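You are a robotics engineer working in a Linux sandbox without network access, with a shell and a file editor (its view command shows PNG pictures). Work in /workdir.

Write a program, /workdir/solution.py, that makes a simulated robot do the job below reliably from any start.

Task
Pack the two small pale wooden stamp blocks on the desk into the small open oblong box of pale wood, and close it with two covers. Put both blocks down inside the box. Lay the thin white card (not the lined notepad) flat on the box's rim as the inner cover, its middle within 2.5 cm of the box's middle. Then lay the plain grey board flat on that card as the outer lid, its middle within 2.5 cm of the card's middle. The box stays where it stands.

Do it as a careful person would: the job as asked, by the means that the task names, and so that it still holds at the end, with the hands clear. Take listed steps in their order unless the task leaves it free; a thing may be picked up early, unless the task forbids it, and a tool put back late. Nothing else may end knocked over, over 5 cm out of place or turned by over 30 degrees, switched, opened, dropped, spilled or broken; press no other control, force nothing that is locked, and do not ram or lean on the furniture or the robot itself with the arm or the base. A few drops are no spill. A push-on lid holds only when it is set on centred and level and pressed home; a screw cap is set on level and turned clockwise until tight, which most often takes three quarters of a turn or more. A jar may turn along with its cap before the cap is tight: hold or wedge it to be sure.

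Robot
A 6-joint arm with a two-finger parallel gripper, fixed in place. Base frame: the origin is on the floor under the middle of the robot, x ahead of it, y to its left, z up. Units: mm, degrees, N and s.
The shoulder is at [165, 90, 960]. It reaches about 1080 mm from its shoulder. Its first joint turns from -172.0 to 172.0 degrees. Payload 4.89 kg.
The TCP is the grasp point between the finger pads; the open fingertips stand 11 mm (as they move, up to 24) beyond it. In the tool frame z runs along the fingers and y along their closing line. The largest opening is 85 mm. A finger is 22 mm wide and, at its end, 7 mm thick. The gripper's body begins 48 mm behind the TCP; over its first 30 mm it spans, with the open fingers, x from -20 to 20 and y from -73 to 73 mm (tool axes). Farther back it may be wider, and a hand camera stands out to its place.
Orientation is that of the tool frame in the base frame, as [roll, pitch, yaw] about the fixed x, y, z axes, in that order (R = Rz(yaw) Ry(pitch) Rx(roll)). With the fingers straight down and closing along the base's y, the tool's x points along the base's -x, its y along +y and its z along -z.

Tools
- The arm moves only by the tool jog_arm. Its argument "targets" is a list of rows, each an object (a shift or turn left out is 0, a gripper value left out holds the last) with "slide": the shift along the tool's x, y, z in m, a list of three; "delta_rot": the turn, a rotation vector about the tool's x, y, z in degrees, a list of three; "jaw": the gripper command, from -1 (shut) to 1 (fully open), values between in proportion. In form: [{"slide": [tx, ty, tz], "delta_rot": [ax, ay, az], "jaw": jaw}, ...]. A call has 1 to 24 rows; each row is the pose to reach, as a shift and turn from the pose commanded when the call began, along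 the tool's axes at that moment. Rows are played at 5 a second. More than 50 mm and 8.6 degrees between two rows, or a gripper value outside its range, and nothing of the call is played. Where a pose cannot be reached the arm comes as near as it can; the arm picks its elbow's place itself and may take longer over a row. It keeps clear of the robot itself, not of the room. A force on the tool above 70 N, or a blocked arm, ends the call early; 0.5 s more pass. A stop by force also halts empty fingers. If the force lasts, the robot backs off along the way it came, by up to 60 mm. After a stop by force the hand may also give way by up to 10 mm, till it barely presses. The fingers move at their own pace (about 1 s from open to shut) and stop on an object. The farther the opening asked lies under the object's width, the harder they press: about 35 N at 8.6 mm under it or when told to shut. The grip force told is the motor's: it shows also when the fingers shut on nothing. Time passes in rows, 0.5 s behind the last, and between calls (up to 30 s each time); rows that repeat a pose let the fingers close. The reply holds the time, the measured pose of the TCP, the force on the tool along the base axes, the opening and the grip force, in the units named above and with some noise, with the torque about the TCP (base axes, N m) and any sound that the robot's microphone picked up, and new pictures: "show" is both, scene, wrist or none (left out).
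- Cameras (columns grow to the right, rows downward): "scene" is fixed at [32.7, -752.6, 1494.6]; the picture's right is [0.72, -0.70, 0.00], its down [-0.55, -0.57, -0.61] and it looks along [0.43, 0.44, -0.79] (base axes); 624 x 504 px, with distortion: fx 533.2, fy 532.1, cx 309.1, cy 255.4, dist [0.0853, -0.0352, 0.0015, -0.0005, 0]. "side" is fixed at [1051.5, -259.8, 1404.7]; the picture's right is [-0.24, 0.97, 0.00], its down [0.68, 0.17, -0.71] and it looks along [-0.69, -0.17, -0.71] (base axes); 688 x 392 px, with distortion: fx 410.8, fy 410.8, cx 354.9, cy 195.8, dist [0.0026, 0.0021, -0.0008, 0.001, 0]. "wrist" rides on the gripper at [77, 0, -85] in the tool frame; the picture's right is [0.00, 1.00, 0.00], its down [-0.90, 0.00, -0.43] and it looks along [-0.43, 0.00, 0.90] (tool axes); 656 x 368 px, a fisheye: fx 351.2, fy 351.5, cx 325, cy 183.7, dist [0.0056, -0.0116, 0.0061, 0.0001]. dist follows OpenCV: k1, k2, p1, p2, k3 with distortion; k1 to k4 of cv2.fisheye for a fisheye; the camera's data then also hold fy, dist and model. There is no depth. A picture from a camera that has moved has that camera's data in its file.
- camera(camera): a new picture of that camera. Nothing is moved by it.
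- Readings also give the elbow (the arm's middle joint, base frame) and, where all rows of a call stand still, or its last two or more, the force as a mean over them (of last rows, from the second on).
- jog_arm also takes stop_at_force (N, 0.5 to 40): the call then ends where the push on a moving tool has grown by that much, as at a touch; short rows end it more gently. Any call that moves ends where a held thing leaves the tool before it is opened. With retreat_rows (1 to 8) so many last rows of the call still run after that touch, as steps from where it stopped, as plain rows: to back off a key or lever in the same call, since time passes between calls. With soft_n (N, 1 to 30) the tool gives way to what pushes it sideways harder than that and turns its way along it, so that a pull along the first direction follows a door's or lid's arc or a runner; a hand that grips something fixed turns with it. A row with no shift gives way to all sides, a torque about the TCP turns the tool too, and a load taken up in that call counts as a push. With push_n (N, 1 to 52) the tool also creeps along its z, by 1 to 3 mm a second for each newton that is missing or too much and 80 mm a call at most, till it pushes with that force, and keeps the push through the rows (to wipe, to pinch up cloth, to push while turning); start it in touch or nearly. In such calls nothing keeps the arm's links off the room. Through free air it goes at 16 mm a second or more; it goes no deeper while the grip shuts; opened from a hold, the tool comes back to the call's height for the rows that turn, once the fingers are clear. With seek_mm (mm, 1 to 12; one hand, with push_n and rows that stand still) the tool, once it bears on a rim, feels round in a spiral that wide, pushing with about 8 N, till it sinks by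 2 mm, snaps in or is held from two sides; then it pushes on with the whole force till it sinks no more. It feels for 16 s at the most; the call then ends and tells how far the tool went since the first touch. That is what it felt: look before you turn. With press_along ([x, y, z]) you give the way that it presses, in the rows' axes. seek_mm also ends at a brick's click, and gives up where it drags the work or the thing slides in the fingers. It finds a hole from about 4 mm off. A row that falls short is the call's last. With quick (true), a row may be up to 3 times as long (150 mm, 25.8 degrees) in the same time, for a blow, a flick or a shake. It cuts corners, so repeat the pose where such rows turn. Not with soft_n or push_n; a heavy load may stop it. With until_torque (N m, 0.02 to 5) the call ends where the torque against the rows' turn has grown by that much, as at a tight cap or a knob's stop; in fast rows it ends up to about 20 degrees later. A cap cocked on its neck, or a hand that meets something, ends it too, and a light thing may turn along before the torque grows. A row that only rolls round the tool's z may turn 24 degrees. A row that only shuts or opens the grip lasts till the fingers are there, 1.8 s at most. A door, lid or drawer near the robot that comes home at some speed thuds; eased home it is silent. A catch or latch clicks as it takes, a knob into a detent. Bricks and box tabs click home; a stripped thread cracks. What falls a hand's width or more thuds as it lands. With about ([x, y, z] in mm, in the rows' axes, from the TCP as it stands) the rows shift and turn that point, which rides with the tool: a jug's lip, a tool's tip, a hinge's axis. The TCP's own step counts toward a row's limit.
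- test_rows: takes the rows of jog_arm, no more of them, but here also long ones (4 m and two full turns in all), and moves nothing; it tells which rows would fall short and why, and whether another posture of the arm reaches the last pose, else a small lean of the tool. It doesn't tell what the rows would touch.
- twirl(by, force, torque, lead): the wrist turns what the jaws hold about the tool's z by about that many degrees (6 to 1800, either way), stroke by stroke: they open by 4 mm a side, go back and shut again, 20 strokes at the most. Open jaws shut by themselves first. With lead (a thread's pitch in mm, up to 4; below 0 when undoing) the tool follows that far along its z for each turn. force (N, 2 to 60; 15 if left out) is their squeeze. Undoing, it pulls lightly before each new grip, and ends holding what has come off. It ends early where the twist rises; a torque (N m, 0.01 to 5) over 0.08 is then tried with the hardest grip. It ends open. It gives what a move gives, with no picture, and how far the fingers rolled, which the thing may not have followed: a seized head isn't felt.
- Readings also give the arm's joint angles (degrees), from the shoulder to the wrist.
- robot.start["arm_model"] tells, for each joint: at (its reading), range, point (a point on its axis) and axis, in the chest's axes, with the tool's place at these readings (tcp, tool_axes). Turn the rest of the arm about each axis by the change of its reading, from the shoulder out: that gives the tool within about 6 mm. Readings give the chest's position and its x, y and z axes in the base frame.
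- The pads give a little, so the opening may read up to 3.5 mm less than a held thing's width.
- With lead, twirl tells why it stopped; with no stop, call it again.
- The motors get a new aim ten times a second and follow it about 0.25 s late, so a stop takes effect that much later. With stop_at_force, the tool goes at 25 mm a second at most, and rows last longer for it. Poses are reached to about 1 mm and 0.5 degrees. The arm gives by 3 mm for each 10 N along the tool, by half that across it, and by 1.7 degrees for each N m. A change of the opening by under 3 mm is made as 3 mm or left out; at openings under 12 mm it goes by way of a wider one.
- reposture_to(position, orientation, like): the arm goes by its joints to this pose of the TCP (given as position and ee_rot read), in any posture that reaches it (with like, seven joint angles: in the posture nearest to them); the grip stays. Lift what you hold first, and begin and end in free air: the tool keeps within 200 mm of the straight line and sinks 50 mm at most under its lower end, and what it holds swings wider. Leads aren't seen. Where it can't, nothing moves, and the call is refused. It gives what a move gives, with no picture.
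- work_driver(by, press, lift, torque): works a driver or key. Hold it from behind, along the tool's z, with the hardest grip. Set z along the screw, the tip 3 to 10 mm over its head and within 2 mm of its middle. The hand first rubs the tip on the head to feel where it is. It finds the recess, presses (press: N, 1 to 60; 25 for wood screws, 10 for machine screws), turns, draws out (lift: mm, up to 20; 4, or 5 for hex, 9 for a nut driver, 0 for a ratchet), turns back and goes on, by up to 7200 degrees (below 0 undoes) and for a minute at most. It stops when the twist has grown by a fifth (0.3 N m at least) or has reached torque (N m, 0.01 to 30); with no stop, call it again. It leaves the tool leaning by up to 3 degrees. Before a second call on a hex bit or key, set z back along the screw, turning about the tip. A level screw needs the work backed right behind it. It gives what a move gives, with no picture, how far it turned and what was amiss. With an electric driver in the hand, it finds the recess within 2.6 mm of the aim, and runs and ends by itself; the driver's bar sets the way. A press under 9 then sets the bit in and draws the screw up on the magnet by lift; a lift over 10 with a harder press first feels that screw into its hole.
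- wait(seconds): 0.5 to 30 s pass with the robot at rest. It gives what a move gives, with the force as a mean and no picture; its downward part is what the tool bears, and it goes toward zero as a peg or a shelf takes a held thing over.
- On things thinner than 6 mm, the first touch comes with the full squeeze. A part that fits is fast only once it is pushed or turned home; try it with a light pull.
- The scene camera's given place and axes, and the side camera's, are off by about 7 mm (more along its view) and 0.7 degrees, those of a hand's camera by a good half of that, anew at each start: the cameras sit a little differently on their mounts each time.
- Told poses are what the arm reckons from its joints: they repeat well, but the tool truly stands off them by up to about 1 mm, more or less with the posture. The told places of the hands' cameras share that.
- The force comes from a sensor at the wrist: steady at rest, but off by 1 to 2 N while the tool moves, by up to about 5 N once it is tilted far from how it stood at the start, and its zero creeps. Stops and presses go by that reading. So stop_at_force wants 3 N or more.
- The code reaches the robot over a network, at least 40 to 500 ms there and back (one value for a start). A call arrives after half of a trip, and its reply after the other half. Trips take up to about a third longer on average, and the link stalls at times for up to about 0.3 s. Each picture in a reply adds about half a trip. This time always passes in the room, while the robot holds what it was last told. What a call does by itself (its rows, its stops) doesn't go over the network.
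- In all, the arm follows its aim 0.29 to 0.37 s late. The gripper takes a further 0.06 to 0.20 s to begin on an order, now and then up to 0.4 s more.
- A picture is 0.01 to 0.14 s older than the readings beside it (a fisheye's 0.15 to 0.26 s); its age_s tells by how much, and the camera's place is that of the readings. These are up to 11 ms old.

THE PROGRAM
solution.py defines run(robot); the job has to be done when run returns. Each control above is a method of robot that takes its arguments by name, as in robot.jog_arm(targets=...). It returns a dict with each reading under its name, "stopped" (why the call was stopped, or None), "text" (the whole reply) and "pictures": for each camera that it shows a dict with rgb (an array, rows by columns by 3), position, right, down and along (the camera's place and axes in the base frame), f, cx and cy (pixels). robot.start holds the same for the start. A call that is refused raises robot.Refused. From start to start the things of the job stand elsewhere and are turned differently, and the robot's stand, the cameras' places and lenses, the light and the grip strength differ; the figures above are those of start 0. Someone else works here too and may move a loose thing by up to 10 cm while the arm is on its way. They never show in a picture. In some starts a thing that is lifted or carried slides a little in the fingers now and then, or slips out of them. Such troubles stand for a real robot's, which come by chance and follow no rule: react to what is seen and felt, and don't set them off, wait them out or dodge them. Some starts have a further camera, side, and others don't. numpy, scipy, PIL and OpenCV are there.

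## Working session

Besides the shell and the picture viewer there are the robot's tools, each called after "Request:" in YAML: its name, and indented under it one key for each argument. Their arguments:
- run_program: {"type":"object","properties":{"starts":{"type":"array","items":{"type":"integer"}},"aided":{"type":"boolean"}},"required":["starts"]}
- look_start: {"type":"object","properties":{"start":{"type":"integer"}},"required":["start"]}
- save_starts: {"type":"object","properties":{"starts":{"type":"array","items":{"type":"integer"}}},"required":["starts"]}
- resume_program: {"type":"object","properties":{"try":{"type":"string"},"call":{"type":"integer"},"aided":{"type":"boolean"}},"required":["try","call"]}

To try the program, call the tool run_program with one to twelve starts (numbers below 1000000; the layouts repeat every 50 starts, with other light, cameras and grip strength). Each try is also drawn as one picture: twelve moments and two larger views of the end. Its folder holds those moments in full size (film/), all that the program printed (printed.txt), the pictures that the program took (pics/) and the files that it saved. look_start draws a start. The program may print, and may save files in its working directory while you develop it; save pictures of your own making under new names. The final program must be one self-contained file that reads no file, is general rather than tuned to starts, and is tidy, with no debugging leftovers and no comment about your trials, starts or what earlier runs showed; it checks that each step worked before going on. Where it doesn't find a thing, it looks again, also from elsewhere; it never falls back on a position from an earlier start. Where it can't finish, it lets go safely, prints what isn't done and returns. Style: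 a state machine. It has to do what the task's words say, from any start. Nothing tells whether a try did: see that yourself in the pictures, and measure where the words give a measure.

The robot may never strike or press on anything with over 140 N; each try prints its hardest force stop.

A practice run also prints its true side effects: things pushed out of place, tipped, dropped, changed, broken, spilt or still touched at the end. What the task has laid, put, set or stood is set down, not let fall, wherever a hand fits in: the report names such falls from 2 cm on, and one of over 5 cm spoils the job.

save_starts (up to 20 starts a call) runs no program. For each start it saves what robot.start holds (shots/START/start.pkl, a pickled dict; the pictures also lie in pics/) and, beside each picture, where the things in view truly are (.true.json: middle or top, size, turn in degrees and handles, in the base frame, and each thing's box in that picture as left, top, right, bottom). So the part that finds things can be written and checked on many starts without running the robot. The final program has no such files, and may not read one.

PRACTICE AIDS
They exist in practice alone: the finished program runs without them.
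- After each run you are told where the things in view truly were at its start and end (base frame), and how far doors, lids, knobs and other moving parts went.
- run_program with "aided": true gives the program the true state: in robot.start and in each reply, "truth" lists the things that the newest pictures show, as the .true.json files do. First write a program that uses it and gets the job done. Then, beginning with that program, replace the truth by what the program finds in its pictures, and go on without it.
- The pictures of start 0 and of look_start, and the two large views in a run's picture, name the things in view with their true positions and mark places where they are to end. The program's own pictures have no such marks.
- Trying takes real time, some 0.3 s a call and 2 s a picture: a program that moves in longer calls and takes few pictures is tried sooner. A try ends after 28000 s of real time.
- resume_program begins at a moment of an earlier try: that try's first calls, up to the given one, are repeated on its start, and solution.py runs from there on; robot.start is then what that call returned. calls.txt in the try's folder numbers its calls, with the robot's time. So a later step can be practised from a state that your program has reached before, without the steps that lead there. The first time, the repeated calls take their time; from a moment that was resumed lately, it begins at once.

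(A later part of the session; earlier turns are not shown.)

```bash
cd /workdir; cat src/a_head.py src/b_hand.py
```

```text
"""Pack two stamps into a wooden box and close it with a card and a board.

The hand camera finds the desk, the tall things on it and the things of the job by
their outlines.  The stamps are pinched from above and set down in the box.  Each
cover is slid over the desk's front edge, taken by its faces with a level hand and
laid on the box.  Lengths are in mm and angles in degrees, in the base frame.
"""
from collections import Counter
from dataclasses import dataclass, replace
from enum import Enum, auto
from itertools import islice, product

import cv2
import numpy as np
from scipy.optimize import least_squares
from scipy.spatial.transform import Rotation

UP = np.array([0.0, 0.0, 1.0])


class Trouble(Exception):
    """A step did not work out; the job looks again and goes on from what it sees."""


# ---------------------------------------------------------------- geometry

def turn(axis, angle):
    axis = np.asarray(axis, float)
    return Rotation.from_rotvec(axis / np.linalg.norm(axis) * angle, degrees=True).as_matrix()


def spins(angles):
    """The matrices that turn level points (x, y) by each of the angles."""
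    cos, sin = np.cos(np.radians(angles)), np.sin(np.radians(angles))
    return np.stack([np.stack([cos, -sin], 1), np.stack([sin, cos], 1)], 1)


def heading(angle):
    return np.array([np.cos(np.radians(angle)), np.sin(np.radians(angle)), 0.0])


def bearing(way):
    return float(np.degrees(np.arctan2(way[1], way[0])))


def wrap(angle, period=360.0):
    return (angle + period / 2) % period - period / 2


def ramp(value, low, high):
    return np.clip((value - low) / (high - low), 0.0, 1.0)


def grid(*axes):
    return np.stack(np.meshgrid(*axes, indexing="ij"), -1).reshape(-1, len(axes))


def span(reach, step):
    count = int(reach // step)
    return step * np.arange(-count, count + 1.0)


@dataclass(frozen=True, eq=False)
class Pose:
    """A place of the TCP; the columns of axes are the tool's x, y and z."""
    place: np.ndarray
    axes: np.ndarray

    def shifted(self, shift):
        return Pose(self.place + shift, self.axes)

    def back(self, distance):
        return self.shifted(-distance * self.axes[:, 2])

    def turned(self, pivot, axis, angle):
        spin = turn(axis, angle)
        return Pose(pivot + spin @ (self.place - pivot), spin @ self.axes)

    def world(self, points):
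        return points @ self.axes.T + self.place

    def local(self, points):
        return (points - self.place) @ self.axes

    def way_to(self, other):
        """The shift and the rotation vector that lead to another pose, in the tool's axes."""
        return self.local(other.place), Rotation.from_matrix(self.axes.T @ other.axes).as_rotvec(degrees=True)

    def line_to(self, other, step, twist=6.0):
        """Evenly spaced poses up to another one, at most step mm and twist degrees apart."""
        shift, spin = self.way_to(other)
        count = int(np.ceil(max(np.linalg.norm(shift) / step, np.linalg.norm(spin) / twist, 1)))
        return [Pose(self.world(shift * t), self.axes @ Rotation.from_rotvec(spin * t, degrees=True).as_matrix())
                for t in np.linspace(0, 1, count + 1)[1:]]

    def through(self, corners, step, twist=6.0):
        return [pose for one, two in zip([self, *corners], corners) for pose in one.line_to(two, step, twist)]


def hand_down(camera_heading, lean=0.0):
    """Tool axes with the fingers down; a positive lean tips the hand toward its camera."""
    x = heading(camera_heading)
    return turn(np.cross(UP, x), lean) @ np.column_stack([x, np.cross(x, UP), -UP])


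def hand_level(finger_heading, pitch=0.0):
    """Tool axes with one finger above the other; a positive pitch points them downward."""
    z = heading(finger_heading)
    return turn(np.cross(UP, z), pitch) @ np.column_stack([np.cross(UP, z), UP, z])


@dataclass(frozen=True)
class Shape:
    name: str
    length: float
    width: float
    height: float
    rubber: tuple = None    # the way that a stamp's rubber faces: along, across, up


STAMP = Shape("stamp", 48.0, 34.0, 23.0, (0, 0, -1))
STAMP_ON_SIDE = Shape("stamp", 48.0, 23.0, 34.0, (0, 1, 0))
STAMP_ON_END = Shape("stamp", 34.0, 23.0, 48.0, (0, 1, 0))
STAMP_ON_BACK = Shape("stamp", 48.0, 34.0, 23.0, (0, 0, 1))
BOX = Shape("box", 130.0, 70.0, 50.0)
CARD = Shape("card", 148.0, 105.0, 1.0)
BOARD = Shape("board", 160.0, 120.0, 4.0)
BOX_WALL, BOX_FLOOR = 4.5, 5.0
DESK_HEIGHT = 735.0     # nominal; the hand feels for the true one
TRIM_WIDTH, TRIM_THICK = 27.0, 15.0     # the wooden strip along the desk's front
SHADE_RADIUS, SHADE_RIM, LAMP_HEIGHT = 83.0, 151.0, 305.0
FOOT_RADIUS, FOOT_HEIGHT = 70.0, 30.0
SORTER_HEIGHT = 410.0
LAMP_BERTH = 7.0


@dataclass(frozen=True)
class Thing:
    """A block that stands level: its middle, the heading of its length, its underside."""
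    shape: Shape
    x: float
    y: float
    yaw: float
    foot: float
    score: float = 1.0

    @property
    def top(self):
        return self.foot + self.shape.height

    @property
    def xy(self):
        return np.array([self.x, self.y])

    def point(self, along=0.0, across=0.0, height=0.0):
        return (np.array([self.x, self.y, self.foot + height])
                + along * heading(self.yaw) + across * heading(self.yaw + 90))

    def local(self, points):
        return (points - self.point()) @ turn(UP, self.yaw)

    def lattice(self, count=2, grow=0.0):
        """Points spread evenly over the underside and the top."""
        unit = np.linspace(-1, 1, count)
        local = grid(unit * (self.shape.length / 2 + grow), unit * (self.shape.width / 2 + grow),
                     [0.0, self.shape.height])
        return local @ turn(UP, self.yaw).T + self.point()

    def distance(self, points):
        half = np.array([self.shape.length, self.shape.width, self.shape.height]) / 2
        return block_distance(np.abs(self.local(points) - half[2] * UP) - half)

    def reach(self, way):
        """How far it extends from its middle in a level direction."""
        return float(((self.lattice() - self.point()) @ way).max())

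    def radius(self, way):
        """How far its outline lies from its middle in a level direction."""
        return 0.5 / np.abs(self.local(self.point() + way)[:2] / [self.shape.length, self.shape.width]).max()

    def at(self, point, yaw=None):
        return replace(self, x=point[0], y=point[1], foot=point[2], yaw=self.yaw if yaw is None else yaw)

    def gap_to(self, other):
        return float(np.linalg.norm(self.xy - other.xy))


@dataclass(frozen=True)
class Pit:
    """The box as an obstacle to a hand that works inside it."""
    box: Thing

    def mouth(self):
        return self.box.lattice(grow=-BOX_WALL)[1::2]

    def distance(self, points):
        local = self.box.local(points)
        to_wall = (np.array([BOX.length, BOX.width]) / 2 - BOX_WALL - np.abs(local[..., :2])).min(-1)
        return block_distance(np.stack([to_wall, local[..., 2] - BOX.height], -1))


def block_distance(beyond):
    """Signed distance to a block, from how far points lie beyond its faces."""
    return np.linalg.norm(np.maximum(beyond, 0), axis=-1) + np.minimum(beyond.max(-1), 0)


@dataclass
class Desk:
    """The desk's top and front edge, and the tall things that stand on it."""
    z: float = DESK_HEIGHT
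    edge_y: float = None        # where the front edge crosses x = 0
    yaw: float = 0.0            # heading of the front edge
    sorter_x: float = None      # the file sorter's face that looks at the work
    shade: np.ndarray = None    # the axes of the lamp's shade and foot
    foot: np.ndarray = None

    @property
    def known(self):
        return all(part is not None for part in (self.edge_y, self.sorter_x, self.shade, self.foot))

    @property
    def inward(self):
        return heading(self.yaw - 90)

    def depth(self, points):
        """How far points lie behind the front edge."""
        return (np.asarray(points)[..., :2] - [0.0, self.edge_y]) @ self.inward[:2]

    def point(self, x, depth, height=0.0):
        on_edge = np.array([x, self.edge_y + x * np.tan(np.radians(self.yaw)), self.z + height])
        return on_edge + depth * self.inward

    def area(self, xs, depths, step):
        """Spots (x, y) spread over a part of the top."""
        return np.array([self.point(x, depth)[:2] for x, depth in grid(np.arange(*xs, step), np.arange(*depths, step))])

    def shade_points(self):
        rings = grid(np.radians([0, 25, 50, 75]), np.radians(np.arange(0, 360, 20)))
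        rise, around = rings.T
        unit = np.stack([np.cos(rise) * np.cos(around), np.cos(rise) * np.sin(around), np.sin(rise)], 1)
        return np.array([*self.shade, self.z + SHADE_RIM]) + (SHADE_RADIUS + 3) * unit

    def distance(self, points):
        """Signed distance from points to the desk, the file sorter and the lamp."""
        depth, height = self.depth(points), points[..., 2] - self.z

        def post(axis, radius, low, high):
            out = np.linalg.norm(points[..., :2] - axis, axis=-1) - radius
            return block_distance(np.stack([out, low - height, height - high], -1))

        dome = np.linalg.norm(points - [*self.shade, self.z + SHADE_RIM], axis=-1) - SHADE_RADIUS - LAMP_BERTH
        beside = np.linalg.norm(points[..., :2] - self.shade, axis=-1) - SHADE_RADIUS - LAMP_BERTH
        under = block_distance(np.stack([beside, SHADE_RIM - LAMP_BERTH - height], -1))
        return np.minimum.reduce([
            block_distance(np.stack([-depth, height], -1)),
            block_distance(np.stack([points[..., 0] - self.sorter_x, 40 - depth, height - SORTER_HEIGHT], -1)) - 12,
            np.where(height < SHADE_RIM, under, dome),
            post(self.shade, 32, SHADE_RIM + 20, LAMP_HEIGHT),
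            post(self.foot, FOOT_RADIUS, 0, FOOT_HEIGHT + 5),
            post(self.foot, 50, 0, LAMP_HEIGHT)])


# ---------------------------------------------------------------- the arm and its room

JAW_OPEN = 85.0
FINGER_HALF, FINGER_THICK = 11.5, 14.0
CAMERA = np.array([77.0, 0.0, -85.0])
SHOULDER = np.array([60.0, 0.0, 960.0])     # where the first two joints' axes meet
UPPER_ARM, FOREARM, WRIST_ASIDE, WRIST, TOOL = 425.0, 392.0, 134.0, 100.0, 242.0
JOINT_RANGES = np.array([[-165, 165], [-90, 105], [14, 158], [-55, 260], [-155, 155], [-168, 168]])
MOST_LEEWAY = 2.5       # by which a joint may stand beyond its range


def fingertip(opening):
    """How far the fingertips stand beyond the TCP."""
    return np.sqrt(57.5 ** 2 - (opening / 2 - 5.7) ** 2) - 33.0


def finger_spheres(opening, side):
    """One finger's pad and its linkage as rows of (x, y, z, radius) in the tool frame."""
    face, tip = opening / 2, fingertip(opening)
    pad = [(x, side * (face + out), tip - back, 0.0)
           for back, thick in ((0, 7.0), (6, FINGER_THICK), (16, FINGER_THICK), (26, FINGER_THICK), (36, FINGER_THICK))
           for out in (0.0, thick) for x in (-FINGER_HALF, 0.0, FINGER_HALF)]
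    crank = np.arccos((face - 5.7) / 57.5) - np.radians(56.7)
    knuckle = np.array([30.6 + 31.7 * np.cos(crank), -83.5 + 31.7 * np.sin(crank)])
    inner, outer = np.array([face + 10, tip - 45]), np.array([face + 26, tip - 51])
    joints = [inner, (inner + outer) / 2] + [outer + (knuckle - outer) * t for t in (0, 0.33, 0.67, 1)]
    links = [(x, side * y, z, 7.5) for y, z in joints for x in (-8.5, 8.5)]
    return np.array(pad), np.array(links)


def hand_spheres(opening):
    """Fingers, body, camera and cable block as rows of (x, y, z, radius)."""
    body = [(0, -15, -66, 21), (0, 15, -66, 21), (83, 0, -98, 24), (55, 0, -114, 12)]
    body += [(0, 0, z, 40) for z in (-100, -125, -150)]
    body += [(-48, y, z, 9) for y in (-9, 9) for z in (-86, -99, -112)]
    return np.vstack([*finger_spheres(opening, -1), *finger_spheres(opening, 1), body])


def hand_outlines(pose, opening):
    """Clouds of points whose hulls cover the fingers in the hand camera's picture."""
    star = np.vstack([np.eye(3), -np.eye(3)])
    return [pose.world((part[:, None, :3] + (part[:, None, 3:] + 3.0) * star).reshape(-1, 3))
            for side in (-1, 1) for part in finger_spheres(opening, side)]


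def posture(pose, flipped):
    """The six joint angles for a pose and spheres that cover the links, or None out of reach."""
    finger = pose.axes[:, 2]
    wrist = pose.place - TOOL * finger - SHOULDER
    with np.errstate(invalid="ignore", divide="ignore"):
        swing = np.degrees(np.arctan2(wrist[1], wrist[0]) - np.arcsin(WRIST_ASIDE / np.hypot(*wrist[:2])))
        ahead, left = heading(swing), heading(swing + 90)
        bend = np.arccos(finger @ left) * (-1 if flipped else 1)
        link = np.cross(finger, left) / np.sin(bend)
        end = wrist - WRIST * link - WRIST_ASIDE * left
        elbow = np.arccos((end @ end - UPPER_ARM ** 2 - FOREARM ** 2) / (2 * UPPER_ARM * FOREARM))
        rise = np.arctan2(FOREARM * np.sin(elbow), UPPER_ARM + FOREARM * np.cos(elbow))
        lift = np.arctan2(end @ ahead, end[2]) - rise
        nod = wrap(np.degrees(lift + elbow - np.arctan2(link @ ahead, link[2])) - 14) + 104
        roll = np.arctan2(np.cross(pose.axes[:, 0], link) @ finger, -link @ pose.axes[:, 0])
        joints = np.array([swing, np.degrees(lift), np.degrees(elbow), nod, np.degrees(bend), np.degrees(roll)])
        if not (np.isfinite(joints).all() and (np.abs(np.sin(bend)) > 0.3)):
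            return None
    crook = UPPER_ARM * (np.sin(lift) * ahead + np.cos(lift) * UP)
    middles = [crook + (end - crook) * t for t in np.linspace(0, 1, 8)]
    middles += [end + WRIST_ASIDE * left * t for t in (0.5, 1)] + [wrist + finger * z for z in (0, 50)]
    return joints, np.column_stack([np.array(middles) + SHOULDER, [65] + [55] * 7 + [62, 62, 62, 45]])


def tool_axes(joints):
    swing, lift, elbow, nod, bend, roll = joints
    left = heading(swing + 90)
    link = turn(left, lift + elbow + 90 - nod) @ UP
    finger = turn(link, -bend) @ left
    x = turn(finger, roll) @ -link
    return np.column_stack([x, np.cross(finger, x), finger])


class Room:
    """What the arm has to keep clear of, with its jaws at some opening and a load in them."""

    def __init__(self, obstacles, opening, load=None, flipped=False):
        self.obstacles, self.flipped = list(obstacles), flipped
        self.most_bend = np.interp(opening, [32, 60], [155, 143])    # open fingers meet the forearm sooner
        self.spheres = hand_spheres(opening)
        if load is not None:
            self.spheres = np.vstack([self.spheres, np.column_stack([load, np.zeros(len(load))])])

    def strain(self, joints, links):
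        """By about how many degrees a posture leaves each joint's range, and brings the hand too near the robot."""
        beyond = np.maximum(JOINT_RANGES[:, 0] - joints, joints - JOINT_RANGES[:, 1])
        beyond[2] /= 5      # a stretched elbow turns far for a small step
        too_near = [-joints[4] - self.most_bend, (SHOULDER[0] + 275 - links[-2, 0]) / 5]
        return np.append(beyond, too_near) if self.flipped else beyond

    def clearance(self, *poses, leeway=0.0):
        """The least gap to any obstacle over the poses; minus infinity where the arm cannot go."""
        least = np.inf
        for pose in poses:
            joints, links = posture(pose, self.flipped) or (None, None)
            if joints is None or (self.strain(joints, links) > leeway).any():
                return -np.inf
            middles = np.vstack([pose.world(self.spheres[:, :3]), links[:, :3]])
            radii = np.concatenate([self.spheres[:, 3], links[:, 3]])
            least = min(least, *((obstacle.distance(middles) - radii).min() for obstacle in self.obstacles))
        return least

    def allows(self, margin, start, goal):
        """Whether the straight way between two poses leaves that margin."""
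        return self.clearance(start) > margin and all(self.clearance(pose) > margin for pose in start.line_to(goal, 15))

    def swing(self, start, goal, step):
        """A straight way on which the wrist's joints turn evenly, and so stay in their ranges."""
        ends = [posture(pose, self.flipped)[0] for pose in (start, goal)]
        turns = [Rotation.from_matrix(tool_axes(ends[0] + (ends[1] - ends[0]) * t)) for t in np.linspace(0, 1, 13)]
        widest = max((one.inv() * two).magnitude() for one, two in zip(turns, turns[1:]))
        count = int(np.ceil(max(np.linalg.norm(goal.place - start.place) / step, np.degrees(widest) * 12 / 7.5, 1)))
        return [Pose(start.place + (goal.place - start.place) * t, tool_axes(ends[0] + (ends[1] - ends[0]) * t))
                for t in np.linspace(0, 1, count + 1)[1:]]

    def route(self, start, goal, inward, step):
        """Poses of a free way: straight if that can be, else higher up, off the desk or farther out.

        The way may be as tight and as strained as its ends are, which the arm never reaches exactly.
        """
        first_gap, last_gap = (self.clearance(end, leeway=MOST_LEEWAY) for end in (start, goal))
        if first_gap == -np.inf or last_gap < 0:
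            return None
        margin = min(first_gap - 1.0, last_gap - 1.0, 10.0)
        leeway = np.max([self.strain(*posture(end, self.flipped)) + 0.7 for end in (start, goal)], 0).clip(0.0)
        detours = sorted(product((0, 60, 140, 240), (0, 35, 70, 110, 160, 260), (0, 110)), key=sum)
        for (rise, pull, out), ends in product(detours, ((1, 0), (0, 1), (1, 1))):
            detour = rise * UP - pull * inward + out * heading(0)
            first, last = start.shifted(detour * ends[0]), goal.shifted(detour * ends[1])
            if self.clearance(first, last, leeway=leeway) <= margin:
                continue
            way = start.line_to(first, step) + self.swing(first, last, step) + last.line_to(goal, step)
            if self.clearance(*start.through(way, 15), leeway=leeway) > margin:
                return way
        return None
```

```bash
cd /workdir; cat src/c_vision.py
```

```text
# ---------------------------------------------------------------- seeing

MAP_ORIGIN, MAP_STEP, MAP_SIZE = np.array([-200.0, -1100.0]), 1.25, (1000, 700)
SIDE_NORMALS = np.array([[1.0, 0.0], [0.0, 1.0], [-1.0, 0.0], [0.0, -1.0]])
POOR_MATCH, FAIR_MATCH, GOOD_MATCH, SURE_MATCH = 0.5, 0.7, 0.75, 0.9


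def paleness(rgb):
    """Near 1 for white and grey, near 0.5 for the desk's cane, in any light."""
    return 1 - (rgb[..., 0] - rgb[..., 2]) / (rgb[..., 0] + 10)


def redness(rgb):
    """From 0 to 1, how much each pixel looks like a stamp's rubber."""
    red, green, blue = cv2.split(cv2.GaussianBlur(rgb, (0, 0), 0.7))
    hue = (red - 2 * green + np.minimum(blue, green)) / (red + 25)
    return ramp(hue - np.median(hue), 0.14, 0.26).astype(np.float32)


def disc(diameter):
    size = int(diameter / MAP_STEP) // 2 * 2 + 1
    return cv2.getStructuringElement(cv2.MORPH_ELLIPSE, (size, size))


def map_points(z, stride):
    """The middles of the map's cells, taken stride by stride together."""
    columns, rows = np.meshgrid(*(np.arange(0, count, stride) + (stride - 1) / 2 for count in MAP_SIZE))
    return np.dstack([np.dstack([columns, rows]) * MAP_STEP + MAP_ORIGIN, np.full(rows.shape, z)])


class View:
    """A picture of the hand camera, and the same picture laid flat on the desk's plane."""

    def __init__(self, picture, hand_parts):
        self.picture = picture
        self.rgb = np.asarray(picture["rgb"], np.float32)
        self.red = redness(self.rgb)
        self.whitened = self.rgb + self.red[..., None] * (190 - self.rgb)   # rubber counts as pale wood
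        self.hand_parts = hand_parts
        self.focal = np.array([picture["f"], picture.get("fy", picture["f"])])
        self.centre = np.array([picture["cx"], picture["cy"]])
        self.lens = np.asarray(picture.get("dist", np.zeros(5)), float)
        self.fisheye = picture.get("model") == "fisheye"
        self.seat(np.zeros(6))

    def seat(self, mount):
        """Correct the told place of the camera by a shift and a turn in its own axes."""
        told = Rotation.from_matrix([self.picture[axis] for axis in ("right", "down", "along")]).as_matrix()
        self.place = np.asarray(self.picture["position"], float) + mount[:3] @ told
        self.axes = Rotation.from_rotvec(mount[3:], degrees=True).as_matrix() @ told

    def project(self, points):
        local = (points - self.place) @ self.axes.T
        aside = np.hypot(local[..., 0], local[..., 1]) + 1e-9
        angle, k = np.minimum(np.arctan2(aside, local[..., 2]), 1.3), self.lens
        if self.fisheye:
            radius = angle * np.polyval([k[3], k[2], k[1], k[0], 1], angle ** 2)
        else:
            flat = np.tan(np.minimum(angle, 0.95))
            radius = flat * np.polyval([k[4], k[1], k[0], 1], flat ** 2)
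        return local[..., :2] * (radius / aside)[..., None] * self.focal + self.centre

    def sample(self, image, points):
        pixels = self.project(points).astype(np.float32)
        flat = pixels.reshape(-1, pixels.shape[-2], 2)
        values = cv2.remap(image, flat, None, cv2.INTER_LINEAR)
        return values.reshape(points.shape[:-1] + image.shape[2:])

    def lay_flat(self, desk):
        """Make the maps: what is in sight, how pale and how bright it is."""
        self.z = desk.z
        self.sight = np.zeros(self.rgb.shape[:2], np.float32)
        self.sight[3:-3, 3:-3] = 1
        for part in self.hand_parts + ([desk.shade_points()] if desk.shade is not None else []):
            hull = cv2.convexHull(self.project(part).round().astype(np.int32))
            cv2.fillConvexPoly(self.sight, hull, 0)
        self.sight = cv2.erode(self.sight, np.ones((5, 5)))
        coarse = map_points(desk.z, 2)
        self.trim = cv2.resize(under_trim(desk, CARD, coarse).astype(np.uint8), MAP_SIZE) > 0
        pixels = cv2.resize(self.project(coarse).astype(np.float32), MAP_SIZE)
        self.seen = cv2.remap(self.sight, pixels, None, cv2.INTER_LINEAR) > 0.99
        colours = cv2.GaussianBlur(cv2.remap(self.whitened, pixels, None, cv2.INTER_LINEAR), (0, 0), 0.8)
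        self.pale = paleness(colours)
        self.plain = cv2.morphologyEx(self.pale, cv2.MORPH_OPEN, disc(7))
        self.bright = np.log(colours[..., 1] + 10)
        self.blue = cv2.blur(colours[..., 2], (5, 5))
        self.rubber = cv2.dilate(cv2.remap(self.red, pixels, None, cv2.INTER_LINEAR), disc(5))
        woven = self.seen & (self.plain < 0.62) & (self.plain > 0.25)
        if woven.sum() < 500:
            raise Trouble("the desk is not in the picture")
        self.cane = float(np.median(self.plain[woven]))
        _, self.cane_green, self.cane_blue = np.median(colours[woven], 0)
        self.not_cane = ramp(self.plain, self.cane + 0.06, self.cane + 0.16)
        self.tint = self.whitened[..., 2] - (self.cane + 0.03) * self.whitened[..., 0]

    def cell(self, points):
        """Flat indices of the map cells in which points show."""
        drop = (self.place[2] - self.z) / np.maximum(self.place[2] - points[..., 2:], 1.0)
        spot = self.place[:2] + (points[..., :2] - self.place[:2]) * drop
        index = np.clip(np.rint((spot - MAP_ORIGIN) / MAP_STEP), 0, np.array(MAP_SIZE) - 1).astype(np.int32)
        return index[..., 1] * MAP_SIZE[0] + index[..., 0]

    def hull(self, points):
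        """The map cells that the convex hull of points covers."""
        rows, columns = np.divmod(self.cell(points), MAP_SIZE[0])
        corners = cv2.convexHull(np.stack([columns, rows], 1).astype(np.int32))
        return cv2.fillConvexPoly(np.zeros(self.seen.shape, np.uint8), corners, 1) > 0

    def free(self, screens):
        """The map cells in sight that no screen hides; of a pit, only the mouth shows."""
        free = self.seen
        for screen in screens:
            if isinstance(screen, Pit):
                free = free & self.hull(screen.mouth())
            else:
                free = free & ~self.hull(screen.lattice(grow=3.0))
        return free


def outline(shape, poses, foot, eye, count):
    """Points on the four sides of a block's outline as seen from eye, and their outward normals.

    The arrays run over (pose, side, point, xyz).  A side that faces the eye shows its
    lower edge against the ground, any other side its upper edge.
    """
    half = np.array([shape.length, shape.width]) / 2
    along = SIDE_NORMALS[:, ::-1] * (half - min(0.2 * shape.width, 10.0))
    local = (SIDE_NORMALS * half)[:, None] + along[:, None] * np.linspace(-1, 1, count)[:, None]
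    spin = spins(-poses[:, 2])
    normals = (SIDE_NORMALS @ spin)[:, :, None]
    points = local[None] @ spin[:, None] + poses[:, None, None, :2]
    facing = ((eye[:2] - points) * normals).sum(-1, keepdims=True) > 0
    rubber = 2.5 if shape is STAMP else 0.0
    points = np.concatenate([points, np.where(facing, foot + rubber, foot + shape.height)], -1)
    return points, np.concatenate([normals, np.zeros_like(normals[..., :1])], -1)


def under_trim(desk, shape, points):
    """The card is so thin that it cannot be told from the strip along the desk's front."""
    if shape is not CARD or desk.edge_y is None:
        return np.zeros(points.shape[:-1], bool)
    return (np.abs(desk.depth(points) - TRIM_WIDTH / 2) < TRIM_WIDTH / 2 + 3) & (points[..., 2] < desk.z + 10)


def markings(view, sight, shape, poses, foot):
    """From 0 to 1, how well the lettering or the rubber shows on a stamp's top at each pose."""
    def mean(image, alongs, acrosses):
        spots = np.einsum("pij,sj->psi", spins(poses[:, 2]), grid(alongs, acrosses)) + poses[:, None, :2]
        cells = view.cell(np.insert(spots, 2, foot + shape.height, -1))
        return (image.take(cells) * sight.take(cells).all(1, keepdims=True)).mean(1)

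    if shape is STAMP:
        line = span(15, 3)
        margin = np.minimum(mean(view.bright, line, [-12]), mean(view.bright, line, [12]))
        middle = mean(view.bright, line, span(3, 3))
        return np.maximum(ramp(margin - middle, 0.02, 0.10) * (middle > 0), mean(view.rubber, line, span(12, 12)))
    line, ends = span(shape.length / 2 - 4, 3), (-shape.length / 2 - 3, shape.length / 2 + 3)
    strips = [mean(view.rubber, line, [side]) - np.maximum(*(mean(view.rubber, [end], [side]) for end in ends))
              for side in (-10.5, 10.5)]
    return ramp(np.maximum(*strips), 0.1, 0.7)


def rate(views, sights, desk, shape, poses, foot, reach, glimpse=False):
    """From 0 to 1, how well the views show a pale block's outline and face at each pose.

    Three of its sides have to be in sight, for a glimpse two.  A stamp on a cover
    shows little outline, so there its markings count as well.
    """
    evidence, count, face, face_count = np.zeros((4, len(poses), 4))
    middle = np.column_stack([poses[:, :2], np.full(len(poses), foot + shape.height)])[:, None, None]
    for view, sight in zip(views, sights):
        points, normals = outline(shape, poses, foot, view.place, 7)
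        up_the_wall = (middle - points) * 0.3 * UP
        inner, outer = view.cell(points - normals * reach + up_the_wall), view.cell(points + normals * reach)
        usable = sight.take(inner) & sight.take(outer) & ~under_trim(desk, shape, points)
        inside = view.pale.take(inner)
        on_cane = ramp(inside - view.plain.take(outer), 0.04, 0.16)
        on_pale = ramp(np.hypot(inside - view.pale.take(outer),
                                0.6 * (view.bright.take(inner) - view.bright.take(outer))), 0.025, 0.10)
        ground = view.not_cane.take(outer)
        step = (on_cane * (1 - ground) + 0.8 * on_pale * ground) * ramp(inside - view.cane, 0.05, 0.14)
        evidence += (step * ramp(view.blue.take(inner) / view.cane_blue, 0.6, 0.9) * usable).sum(-1)
        count += usable.sum(-1)
        spots = middle + (points - middle) * [0.7, 0.7, 0.0]
        cells = view.cell(spots)
        usable = sight.take(cells) & ~under_trim(desk, shape, spots)
        if shape is BOX:
            hollow = np.median(view.bright.take(inner), (1, 2)) - view.bright.take(cells).min((1, 2))
            fits = ramp(hollow, 0.0, 0.15)[:, None, None]
        else:
            lit = (0.7, 1.0) if shape is BOARD else (0.9, 1.25)
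            fits = view.not_cane.take(cells) * ramp(view.blue.take(cells) / view.cane_blue, *lit)
        face += (fits * usable).sum(-1)
        face_count += usable.sum(-1)
    shown = count >= 2
    sides = evidence / np.maximum(count, 1)
    mean = (sides * shown).sum(1) / np.maximum(shown.sum(1), 1)
    worth = np.array([0, 0, 1, 1, 1] if glimpse else [0, 0, 0, 0.92, 1])[shown.sum(1)]
    score = (0.75 * mean + 0.25 * np.where(shown, sides, 1).min(1)) * worth
    if shape.rubber and foot > desk.z + 0.5:
        marked = [markings(view, sight, shape, poses, foot) for view, sight in zip(views, sights)]
        score += 0.3 * np.sort(marked, 0)[-2:].mean(0)
    return score * ramp(face.sum(1) / np.maximum(face_count.sum(1), 1), 0.5, 0.9)


def search(views, desk, shape, spots, foot, screens=(), yaw=0.0, twist=90.0):
    """The best match of a shape at the given spots, turned from yaw by twist at most; None if it is poor."""
    sights = [view.free(screens) for view in views]
    tops = np.column_stack([spots, np.full(len(spots), foot + shape.height)])
    filled, count = np.zeros((2, len(spots)))
    size = (int((1.2 if shape is BOX else 0.6) * shape.width / MAP_STEP),) * 2
    for view, sight in zip(views, sights):
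        fill = np.maximum(view.not_cane, view.trim & (shape is CARD)) * (view.blue > 0.7 * view.cane_blue)
        cells = view.cell(tops)
        filled += cv2.blur(fill, size).take(cells) * sight.take(cells)
        count += sight.take(cells)
    spots = spots[filled > (0.25 if shape is BOX else 0.7) * np.maximum(count, 1)]
    if not len(spots):
        return None

    def best(poses, reach, keep):
        scores = np.concatenate([rate(views, sights, desk, shape, part, foot, reach)
                                 for part in np.array_split(poses, len(poses) // 2000 + 1)])
        order = np.argsort(-scores)[:keep]
        return poses[order], scores[order]

    step = np.degrees(2.5 / shape.length)
    yaws = yaw + span(twist, 5 * step)
    rough, _ = best(np.column_stack([np.repeat(spots, len(yaws), 0), np.tile(yaws, len(spots))]), 5.5, 25)
    nudges = grid(span(3, 1.5), span(3, 1.5), step * np.arange(-2, 3))
    poses, scores = best((rough[:, None] + nudges).reshape(-1, 3), 3.0, 1)
    return Thing(shape, *poses[0], foot, float(scores[0])) if scores[0] > POOR_MATCH else None


def best_of(matches):
    return max(filter(None, matches), key=lambda thing: thing.score, default=None)


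def around(thing, reach):
    return thing.xy + grid(span(reach, 5.0), span(reach, 5.0))


def rubber_shown(views, stamp):
    """From 0 to 1, how red the pictures are where the rubber of a tipped stamp would show."""
    shape, normal, reds = stamp.shape, np.array(stamp.shape.rubber, float), []
    unit = grid(*[np.linspace(-0.7, 0.7, 5)] * 3) * (1 - normal) + normal
    for view in views:
        facing = stamp.local(view.place) @ normal > 0.3 * (view.place[2] - stamp.top)
        spots = unit if facing else unit * [1, 1, 0] + [0, 0, 0.9]
        local = (spots + UP) * [shape.length, shape.width, shape.height] / 2 + span(3, 1)[:, None, None] * normal
        points = local @ turn(UP, stamp.yaw).T + stamp.point()
        if view.sample(view.sight, points).mean() > 0.9:
            reds.append(view.sample(view.red, points).mean(1).max())
    return max(reds, default=0.0)


def search_stamp(views, desk, spots, foot, screens):
    """The best match of a stamp, upright or tipped; the rubber tells which way it lies."""
    spots = spots[desk.depth(spots) > 0]
    upright = search(views, desk, STAMP, spots, foot, screens)
    if upright and rubber_shown(views, replace(upright, shape=STAMP_ON_BACK)) > 0.5:
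        return replace(upright, shape=STAMP_ON_BACK)
    if upright and upright.score > SURE_MATCH and foot == desk.z:
        return upright
    matches = [upright] if upright else []
    for shape in (STAMP_ON_SIDE, STAMP_ON_END):
        match = search(views, desk, shape, spots, foot, screens)
        if match:
            match = max(match, moved(match, [0, 0, 180]), key=lambda stamp: rubber_shown(views, stamp))
            doubt = 0.3 * (1 - ramp(rubber_shown(views, match), 0.1, 0.5))
            matches.append(replace(match, score=match.score + 0.05 - doubt))
    return best_of(matches)


def find_packed(view, box):
    """The stamps in the box, best first: their tops are lighter than its shaded inside and bear lettering."""
    light = np.log(view.rgb[..., 1] + 10)
    plain = cv2.morphologyEx(light, cv2.MORPH_CLOSE, np.ones((7, 7)))
    ink, mouth = cv2.blur(ramp(plain - light, 0.08, 0.3).astype(np.float32), (3, 3)), view.free([Pit(box)])
    corner = np.array([STAMP.length, STAMP.width]) / 2
    poses = grid(span(45, 1.5), span(15, 1.5), np.arange(0.0, 180.0, 5.0))
    reach = np.abs(poses[:, :2]) + np.abs(spins(poses[:, 2])) @ corner
    poses = poses[(reach < np.array([BOX.length, BOX.width]) / 2 - 2).all(1)]

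    def on_top(spots):
        local = np.einsum("pij,sj->psi", spins(poses[:, 2]), spots.reshape(-1, 2)) + poses[:, None, :2]
        return box.point(height=BOX_FLOOR + STAMP.height) + local @ turn(UP, box.yaw).T[:2]

    normals = SIDE_NORMALS[:, None]
    sides = normals * corner + normals[..., ::-1] * (corner - 6) * np.linspace(-1, 1, 7)[:, None]
    inner, outer = on_top(sides - 2.0 * normals), on_top(sides + 2.0 * normals)
    usable = mouth.take(view.cell(outer))
    steps = ramp(view.sample(light, inner) - view.sample(light, outer), 0.0, 0.2)
    lettering = view.sample(ink, on_top(grid(span(15, 3), span(4, 2)))).mean(1)
    scores = 0.6 * (steps * usable).sum(1) / np.maximum(usable.sum(1), 14) + 0.4 * ramp(lettering, 0.05, 0.35)
    found = []
    for _ in range(2):
        best = scores.argmax()
        stamp = Thing(STAMP, 0, 0, 0, 0, float(scores[best]))
        found.append(stamp.at(box.point(*poses[best, :2], BOX_FLOOR), box.yaw + poses[best, 2]))
        scores = np.where(np.abs(poses[:, 0] - poses[best, 0]) < STAMP.width - 4, 0, scores)
    return found


def edge_marks(view, desk, thing, reach, sight):
    """Where the picture shows pieces of a thing's outline: rows of (side, x, y, z, weight)."""
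    pieces = 2 if thing.shape.name == "stamp" else 4
    poses = np.array([[thing.x, thing.y, thing.yaw]])
    points, normals = outline(thing.shape, poses, thing.foot, view.place, pieces * 12)
    points, normals = points[0].reshape(4, pieces, 12, 3), normals[0]
    marks = []
    for side, piece in product(range(4), range(pieces)):
        line, normal = points[side, piece], normals[side, 0]
        pixels = view.project(np.array([line[0], line[-1], line[0] + normal]))
        run, off = pixels[1] - pixels[0], pixels[2] - pixels[0]
        pixel = np.linalg.norm(run) / max(abs(run[0] * off[1] - run[1] * off[0]), 1e-6)
        offsets = span(reach + 4 * pixel, pixel / 4)
        band = line + offsets[:, None, None] * normal
        if pixel > 4 or not sight.take(view.cell(band)).all() or under_trim(desk, thing.shape, line).any():
            continue
        profile = view.sample(view.tint, band).mean(1)
        fall = profile[:-10] - profile[10:]
        if view.not_cane.take(view.cell(band[-1])).mean() > 0.5:
            light = view.sample(view.rgb, band).mean((1, 2))
            fall = np.hypot(fall, 0.5 * (light[:-10] - light[10:]))
        offsets = offsets[5:-5]
        peak = int(np.argmax(np.where(np.abs(offsets) <= reach, fall, -np.inf)))
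        if fall[peak] < 8 or fall[peak] < fall[peak - 1:peak + 2].max():
            continue
        near = slice(max(peak - 5, 0), peak + 6)
        weights = np.maximum(fall[near] - 0.6 * fall[peak], 0)
        shift = weights @ offsets[near] / weights.sum()
        marks.append([side, *(line.mean(0) + shift * normal), min(fall[peak] / 25, 1.0) / (0.3 + 0.4 * pixel)])
    return np.array(marks).reshape(-1, 5)


def outline_misses(thing, sides, points):
    """How far points lie outside the named sides of a thing."""
    normals = SIDE_NORMALS[sides.astype(int)]
    half = np.abs(normals) @ [thing.shape.length / 2, thing.shape.width / 2]
    return (thing.local(points)[:, :2] * normals).sum(1) - half


def moved(thing, change):
    return replace(thing, x=thing.x + change[0], y=thing.y + change[1], yaw=thing.yaw + change[2])


def sharpen(views, desk, thing, screens=()):
    """Fit a roughly known thing to the edges in the pictures."""
    sights = [view.free(screens) for view in views]
    for reach in (4.0, 2.5):
        marks = np.vstack([edge_marks(view, desk, thing, reach, sight) for view, sight in zip(views, sights)])
        if len(marks) < 4:
            break

        def misses(change):
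            fit = outline_misses(moved(thing, change[:3]), marks[:, 0], marks[:, 1:4]) - change[3]
            return np.concatenate([fit * marks[:, 4], change * [0.2, 0.2, 0.2, 1.5]])

        thing = moved(thing, least_squares(misses, np.zeros(4), loss="cauchy").x)
    return thing


def calibrate(views, desk, things, mount):
    """Find the camera's true seat: the one with which all views agree on the things' outlines."""
    marks = []
    for view, (index, thing) in product(views, enumerate(things)):
        taller = [other for other in things if other.top > thing.top]
        match = search([view], desk, thing.shape, around(thing, 25.0), thing.foot, taller, thing.yaw, 6.0)
        if match:
            found = edge_marks(view, desk, sharpen([view], desk, match, taller), 2.5, view.free(taller))
            marks.append((view, index, found, (found[:, 1:4] - view.place) @ view.axes.T))

    def misses(values):
        for view in views:
            view.seat(values[:6])
        changes = values[6:].reshape(-1, 4)
        parts = [values[:6] / [3.0, 3.0, 6.0, 0.4, 0.4, 0.4], (changes * [0.05, 0.05, 0.05, 1.5]).ravel()]
        for view, index, found, rays in marks:
            rays = rays @ view.axes
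            points = view.place + rays * ((found[:, 3] - view.place[2]) / rays[:, 2])[:, None]
            fit = outline_misses(moved(things[index], changes[index]), found[:, 0], points) - changes[index, 3]
            parts.append(fit * found[:, 4])
        return np.concatenate(parts)

    values = least_squares(misses, np.concatenate([mount, np.zeros(4 * len(things))]), loss="soft_l1", f_scale=0.7).x
    return values[:6], [moved(thing, change) for thing, change in zip(things, values[6:].reshape(-1, 4))]


def find_edge(views, z):
    """The desk's front edge as (y at x = 0, heading): cane, then the strip, then the floor."""
    xs, lines = np.arange(100.0, 700.0, 5.0), grid(np.arange(-700.0, -270.0, 3.0), span(10, 1.0))
    for gap in (5.0, 2.5):
        points = np.dstack(np.broadcast_arrays(xs, lines[:, :1] + (xs - 400) * np.tan(np.radians(lines[:, 1:])), z))
        total, count = np.zeros((2, len(lines)))
        for view in views:
            rim = points - UP * TRIM_THICK * (view.place[1] > points[..., 1:2])
            cells = [view.cell(line + [0, shift, 0]) for line, shift in
                     ((points, -TRIM_WIDTH - gap), (points, gap - TRIM_WIDTH), (rim, -gap), (rim, gap))]
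            usable = view.seen.take(cells[0]) & view.seen.take(cells[3])
            cane, strip, _, floor = (view.plain.take(cell) for cell in cells)
            darker = ramp(view.bright.take(cells[2]) - view.bright.take(cells[3]), 0.05, 0.6)
            steps = 0.3 * ramp(strip - cane, 0.0, 0.15) + 0.7 * darker * ramp(floor - view.cane, 0.1, 0.2)
            weights = usable * (1 - view.not_cane.take(cells[0]))
            total += (steps * weights).sum(1)
            count += weights.sum(1)
        scores = total / (count + 15 * len(views))
        top = np.maximum(scores - 0.9 * scores.max(), 0) + 1e-12
        y, yaw = top @ lines / top.sum()
        lines = [y, yaw] + grid(span(8, 0.5), span(1.5, 0.1))
    return (y - 400 * np.tan(np.radians(yaw)), yaw) if scores.max() > 0.2 else None


def find_lamp_part(views, spots, radius, z):
    """The axis of a round, black part of the lamp whose widest ring lies at height z."""
    ring = np.array([heading(angle) for angle in range(0, 360, 12)])
    blacks = []
    for view in views:
        dark = 1 - ramp(view.rgb[..., 1] / view.cane_green, 0.85, 1.05)
        black = dark * ramp(paleness(view.rgb) - view.cane, 0.15, 0.25)
        blacks.append(cv2.GaussianBlur(black.astype(np.float32), (0, 0), 1.0))
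    for gap in (9.0, 3.0):
        middles = np.column_stack([spots, np.full(len(spots), z)])[:, None]
        total, count = np.zeros((2, len(spots)))
        for view, black in zip(views, blacks):
            inner, outer = middles + (radius - gap) * ring, middles + (radius + gap) * ring
            usable = view.sample(view.sight, outer) > 0.99
            inside, outside = view.sample(black, inner), view.sample(black, outer)
            core = view.sample(black, middles + 0.6 * radius * ring)
            total += ((inside * (1 - outside) - (1 - inside) * 0.4 - (1 - core) * 0.2) * usable).sum(1)
            count += usable.sum(1)
        scores = total / np.maximum(count, 15 * len(views))
        axis, score = spots[scores.argmax()], scores.max()
        spots = axis + grid(span(12, 1.5), span(12, 1.5))
    return axis if score > 0.1 else None


def find_sorter(views, desk, covers):
    """The x at which the flat desk ends toward the file sorter."""
    xs = np.arange(-190.0, 400.0, 2.0)
    points = np.array([[desk.point(x, depth) for depth in range(100, 270, 4)] for x in xs])
    flat, count = np.zeros((2, len(xs)))
    for view in views:
        cells = view.cell(points)
        bare = (view.not_cane < 0.5) | ~view.free(covers)
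        flat += (bare & view.seen).take(cells).sum(1)
        count += view.seen.take(cells).sum(1)
    votes = np.where(count > 10, flat / np.maximum(count, 1) - 0.5, -0.5)
    return float(xs[np.argmin(np.cumsum(votes))]) + 6.0
```

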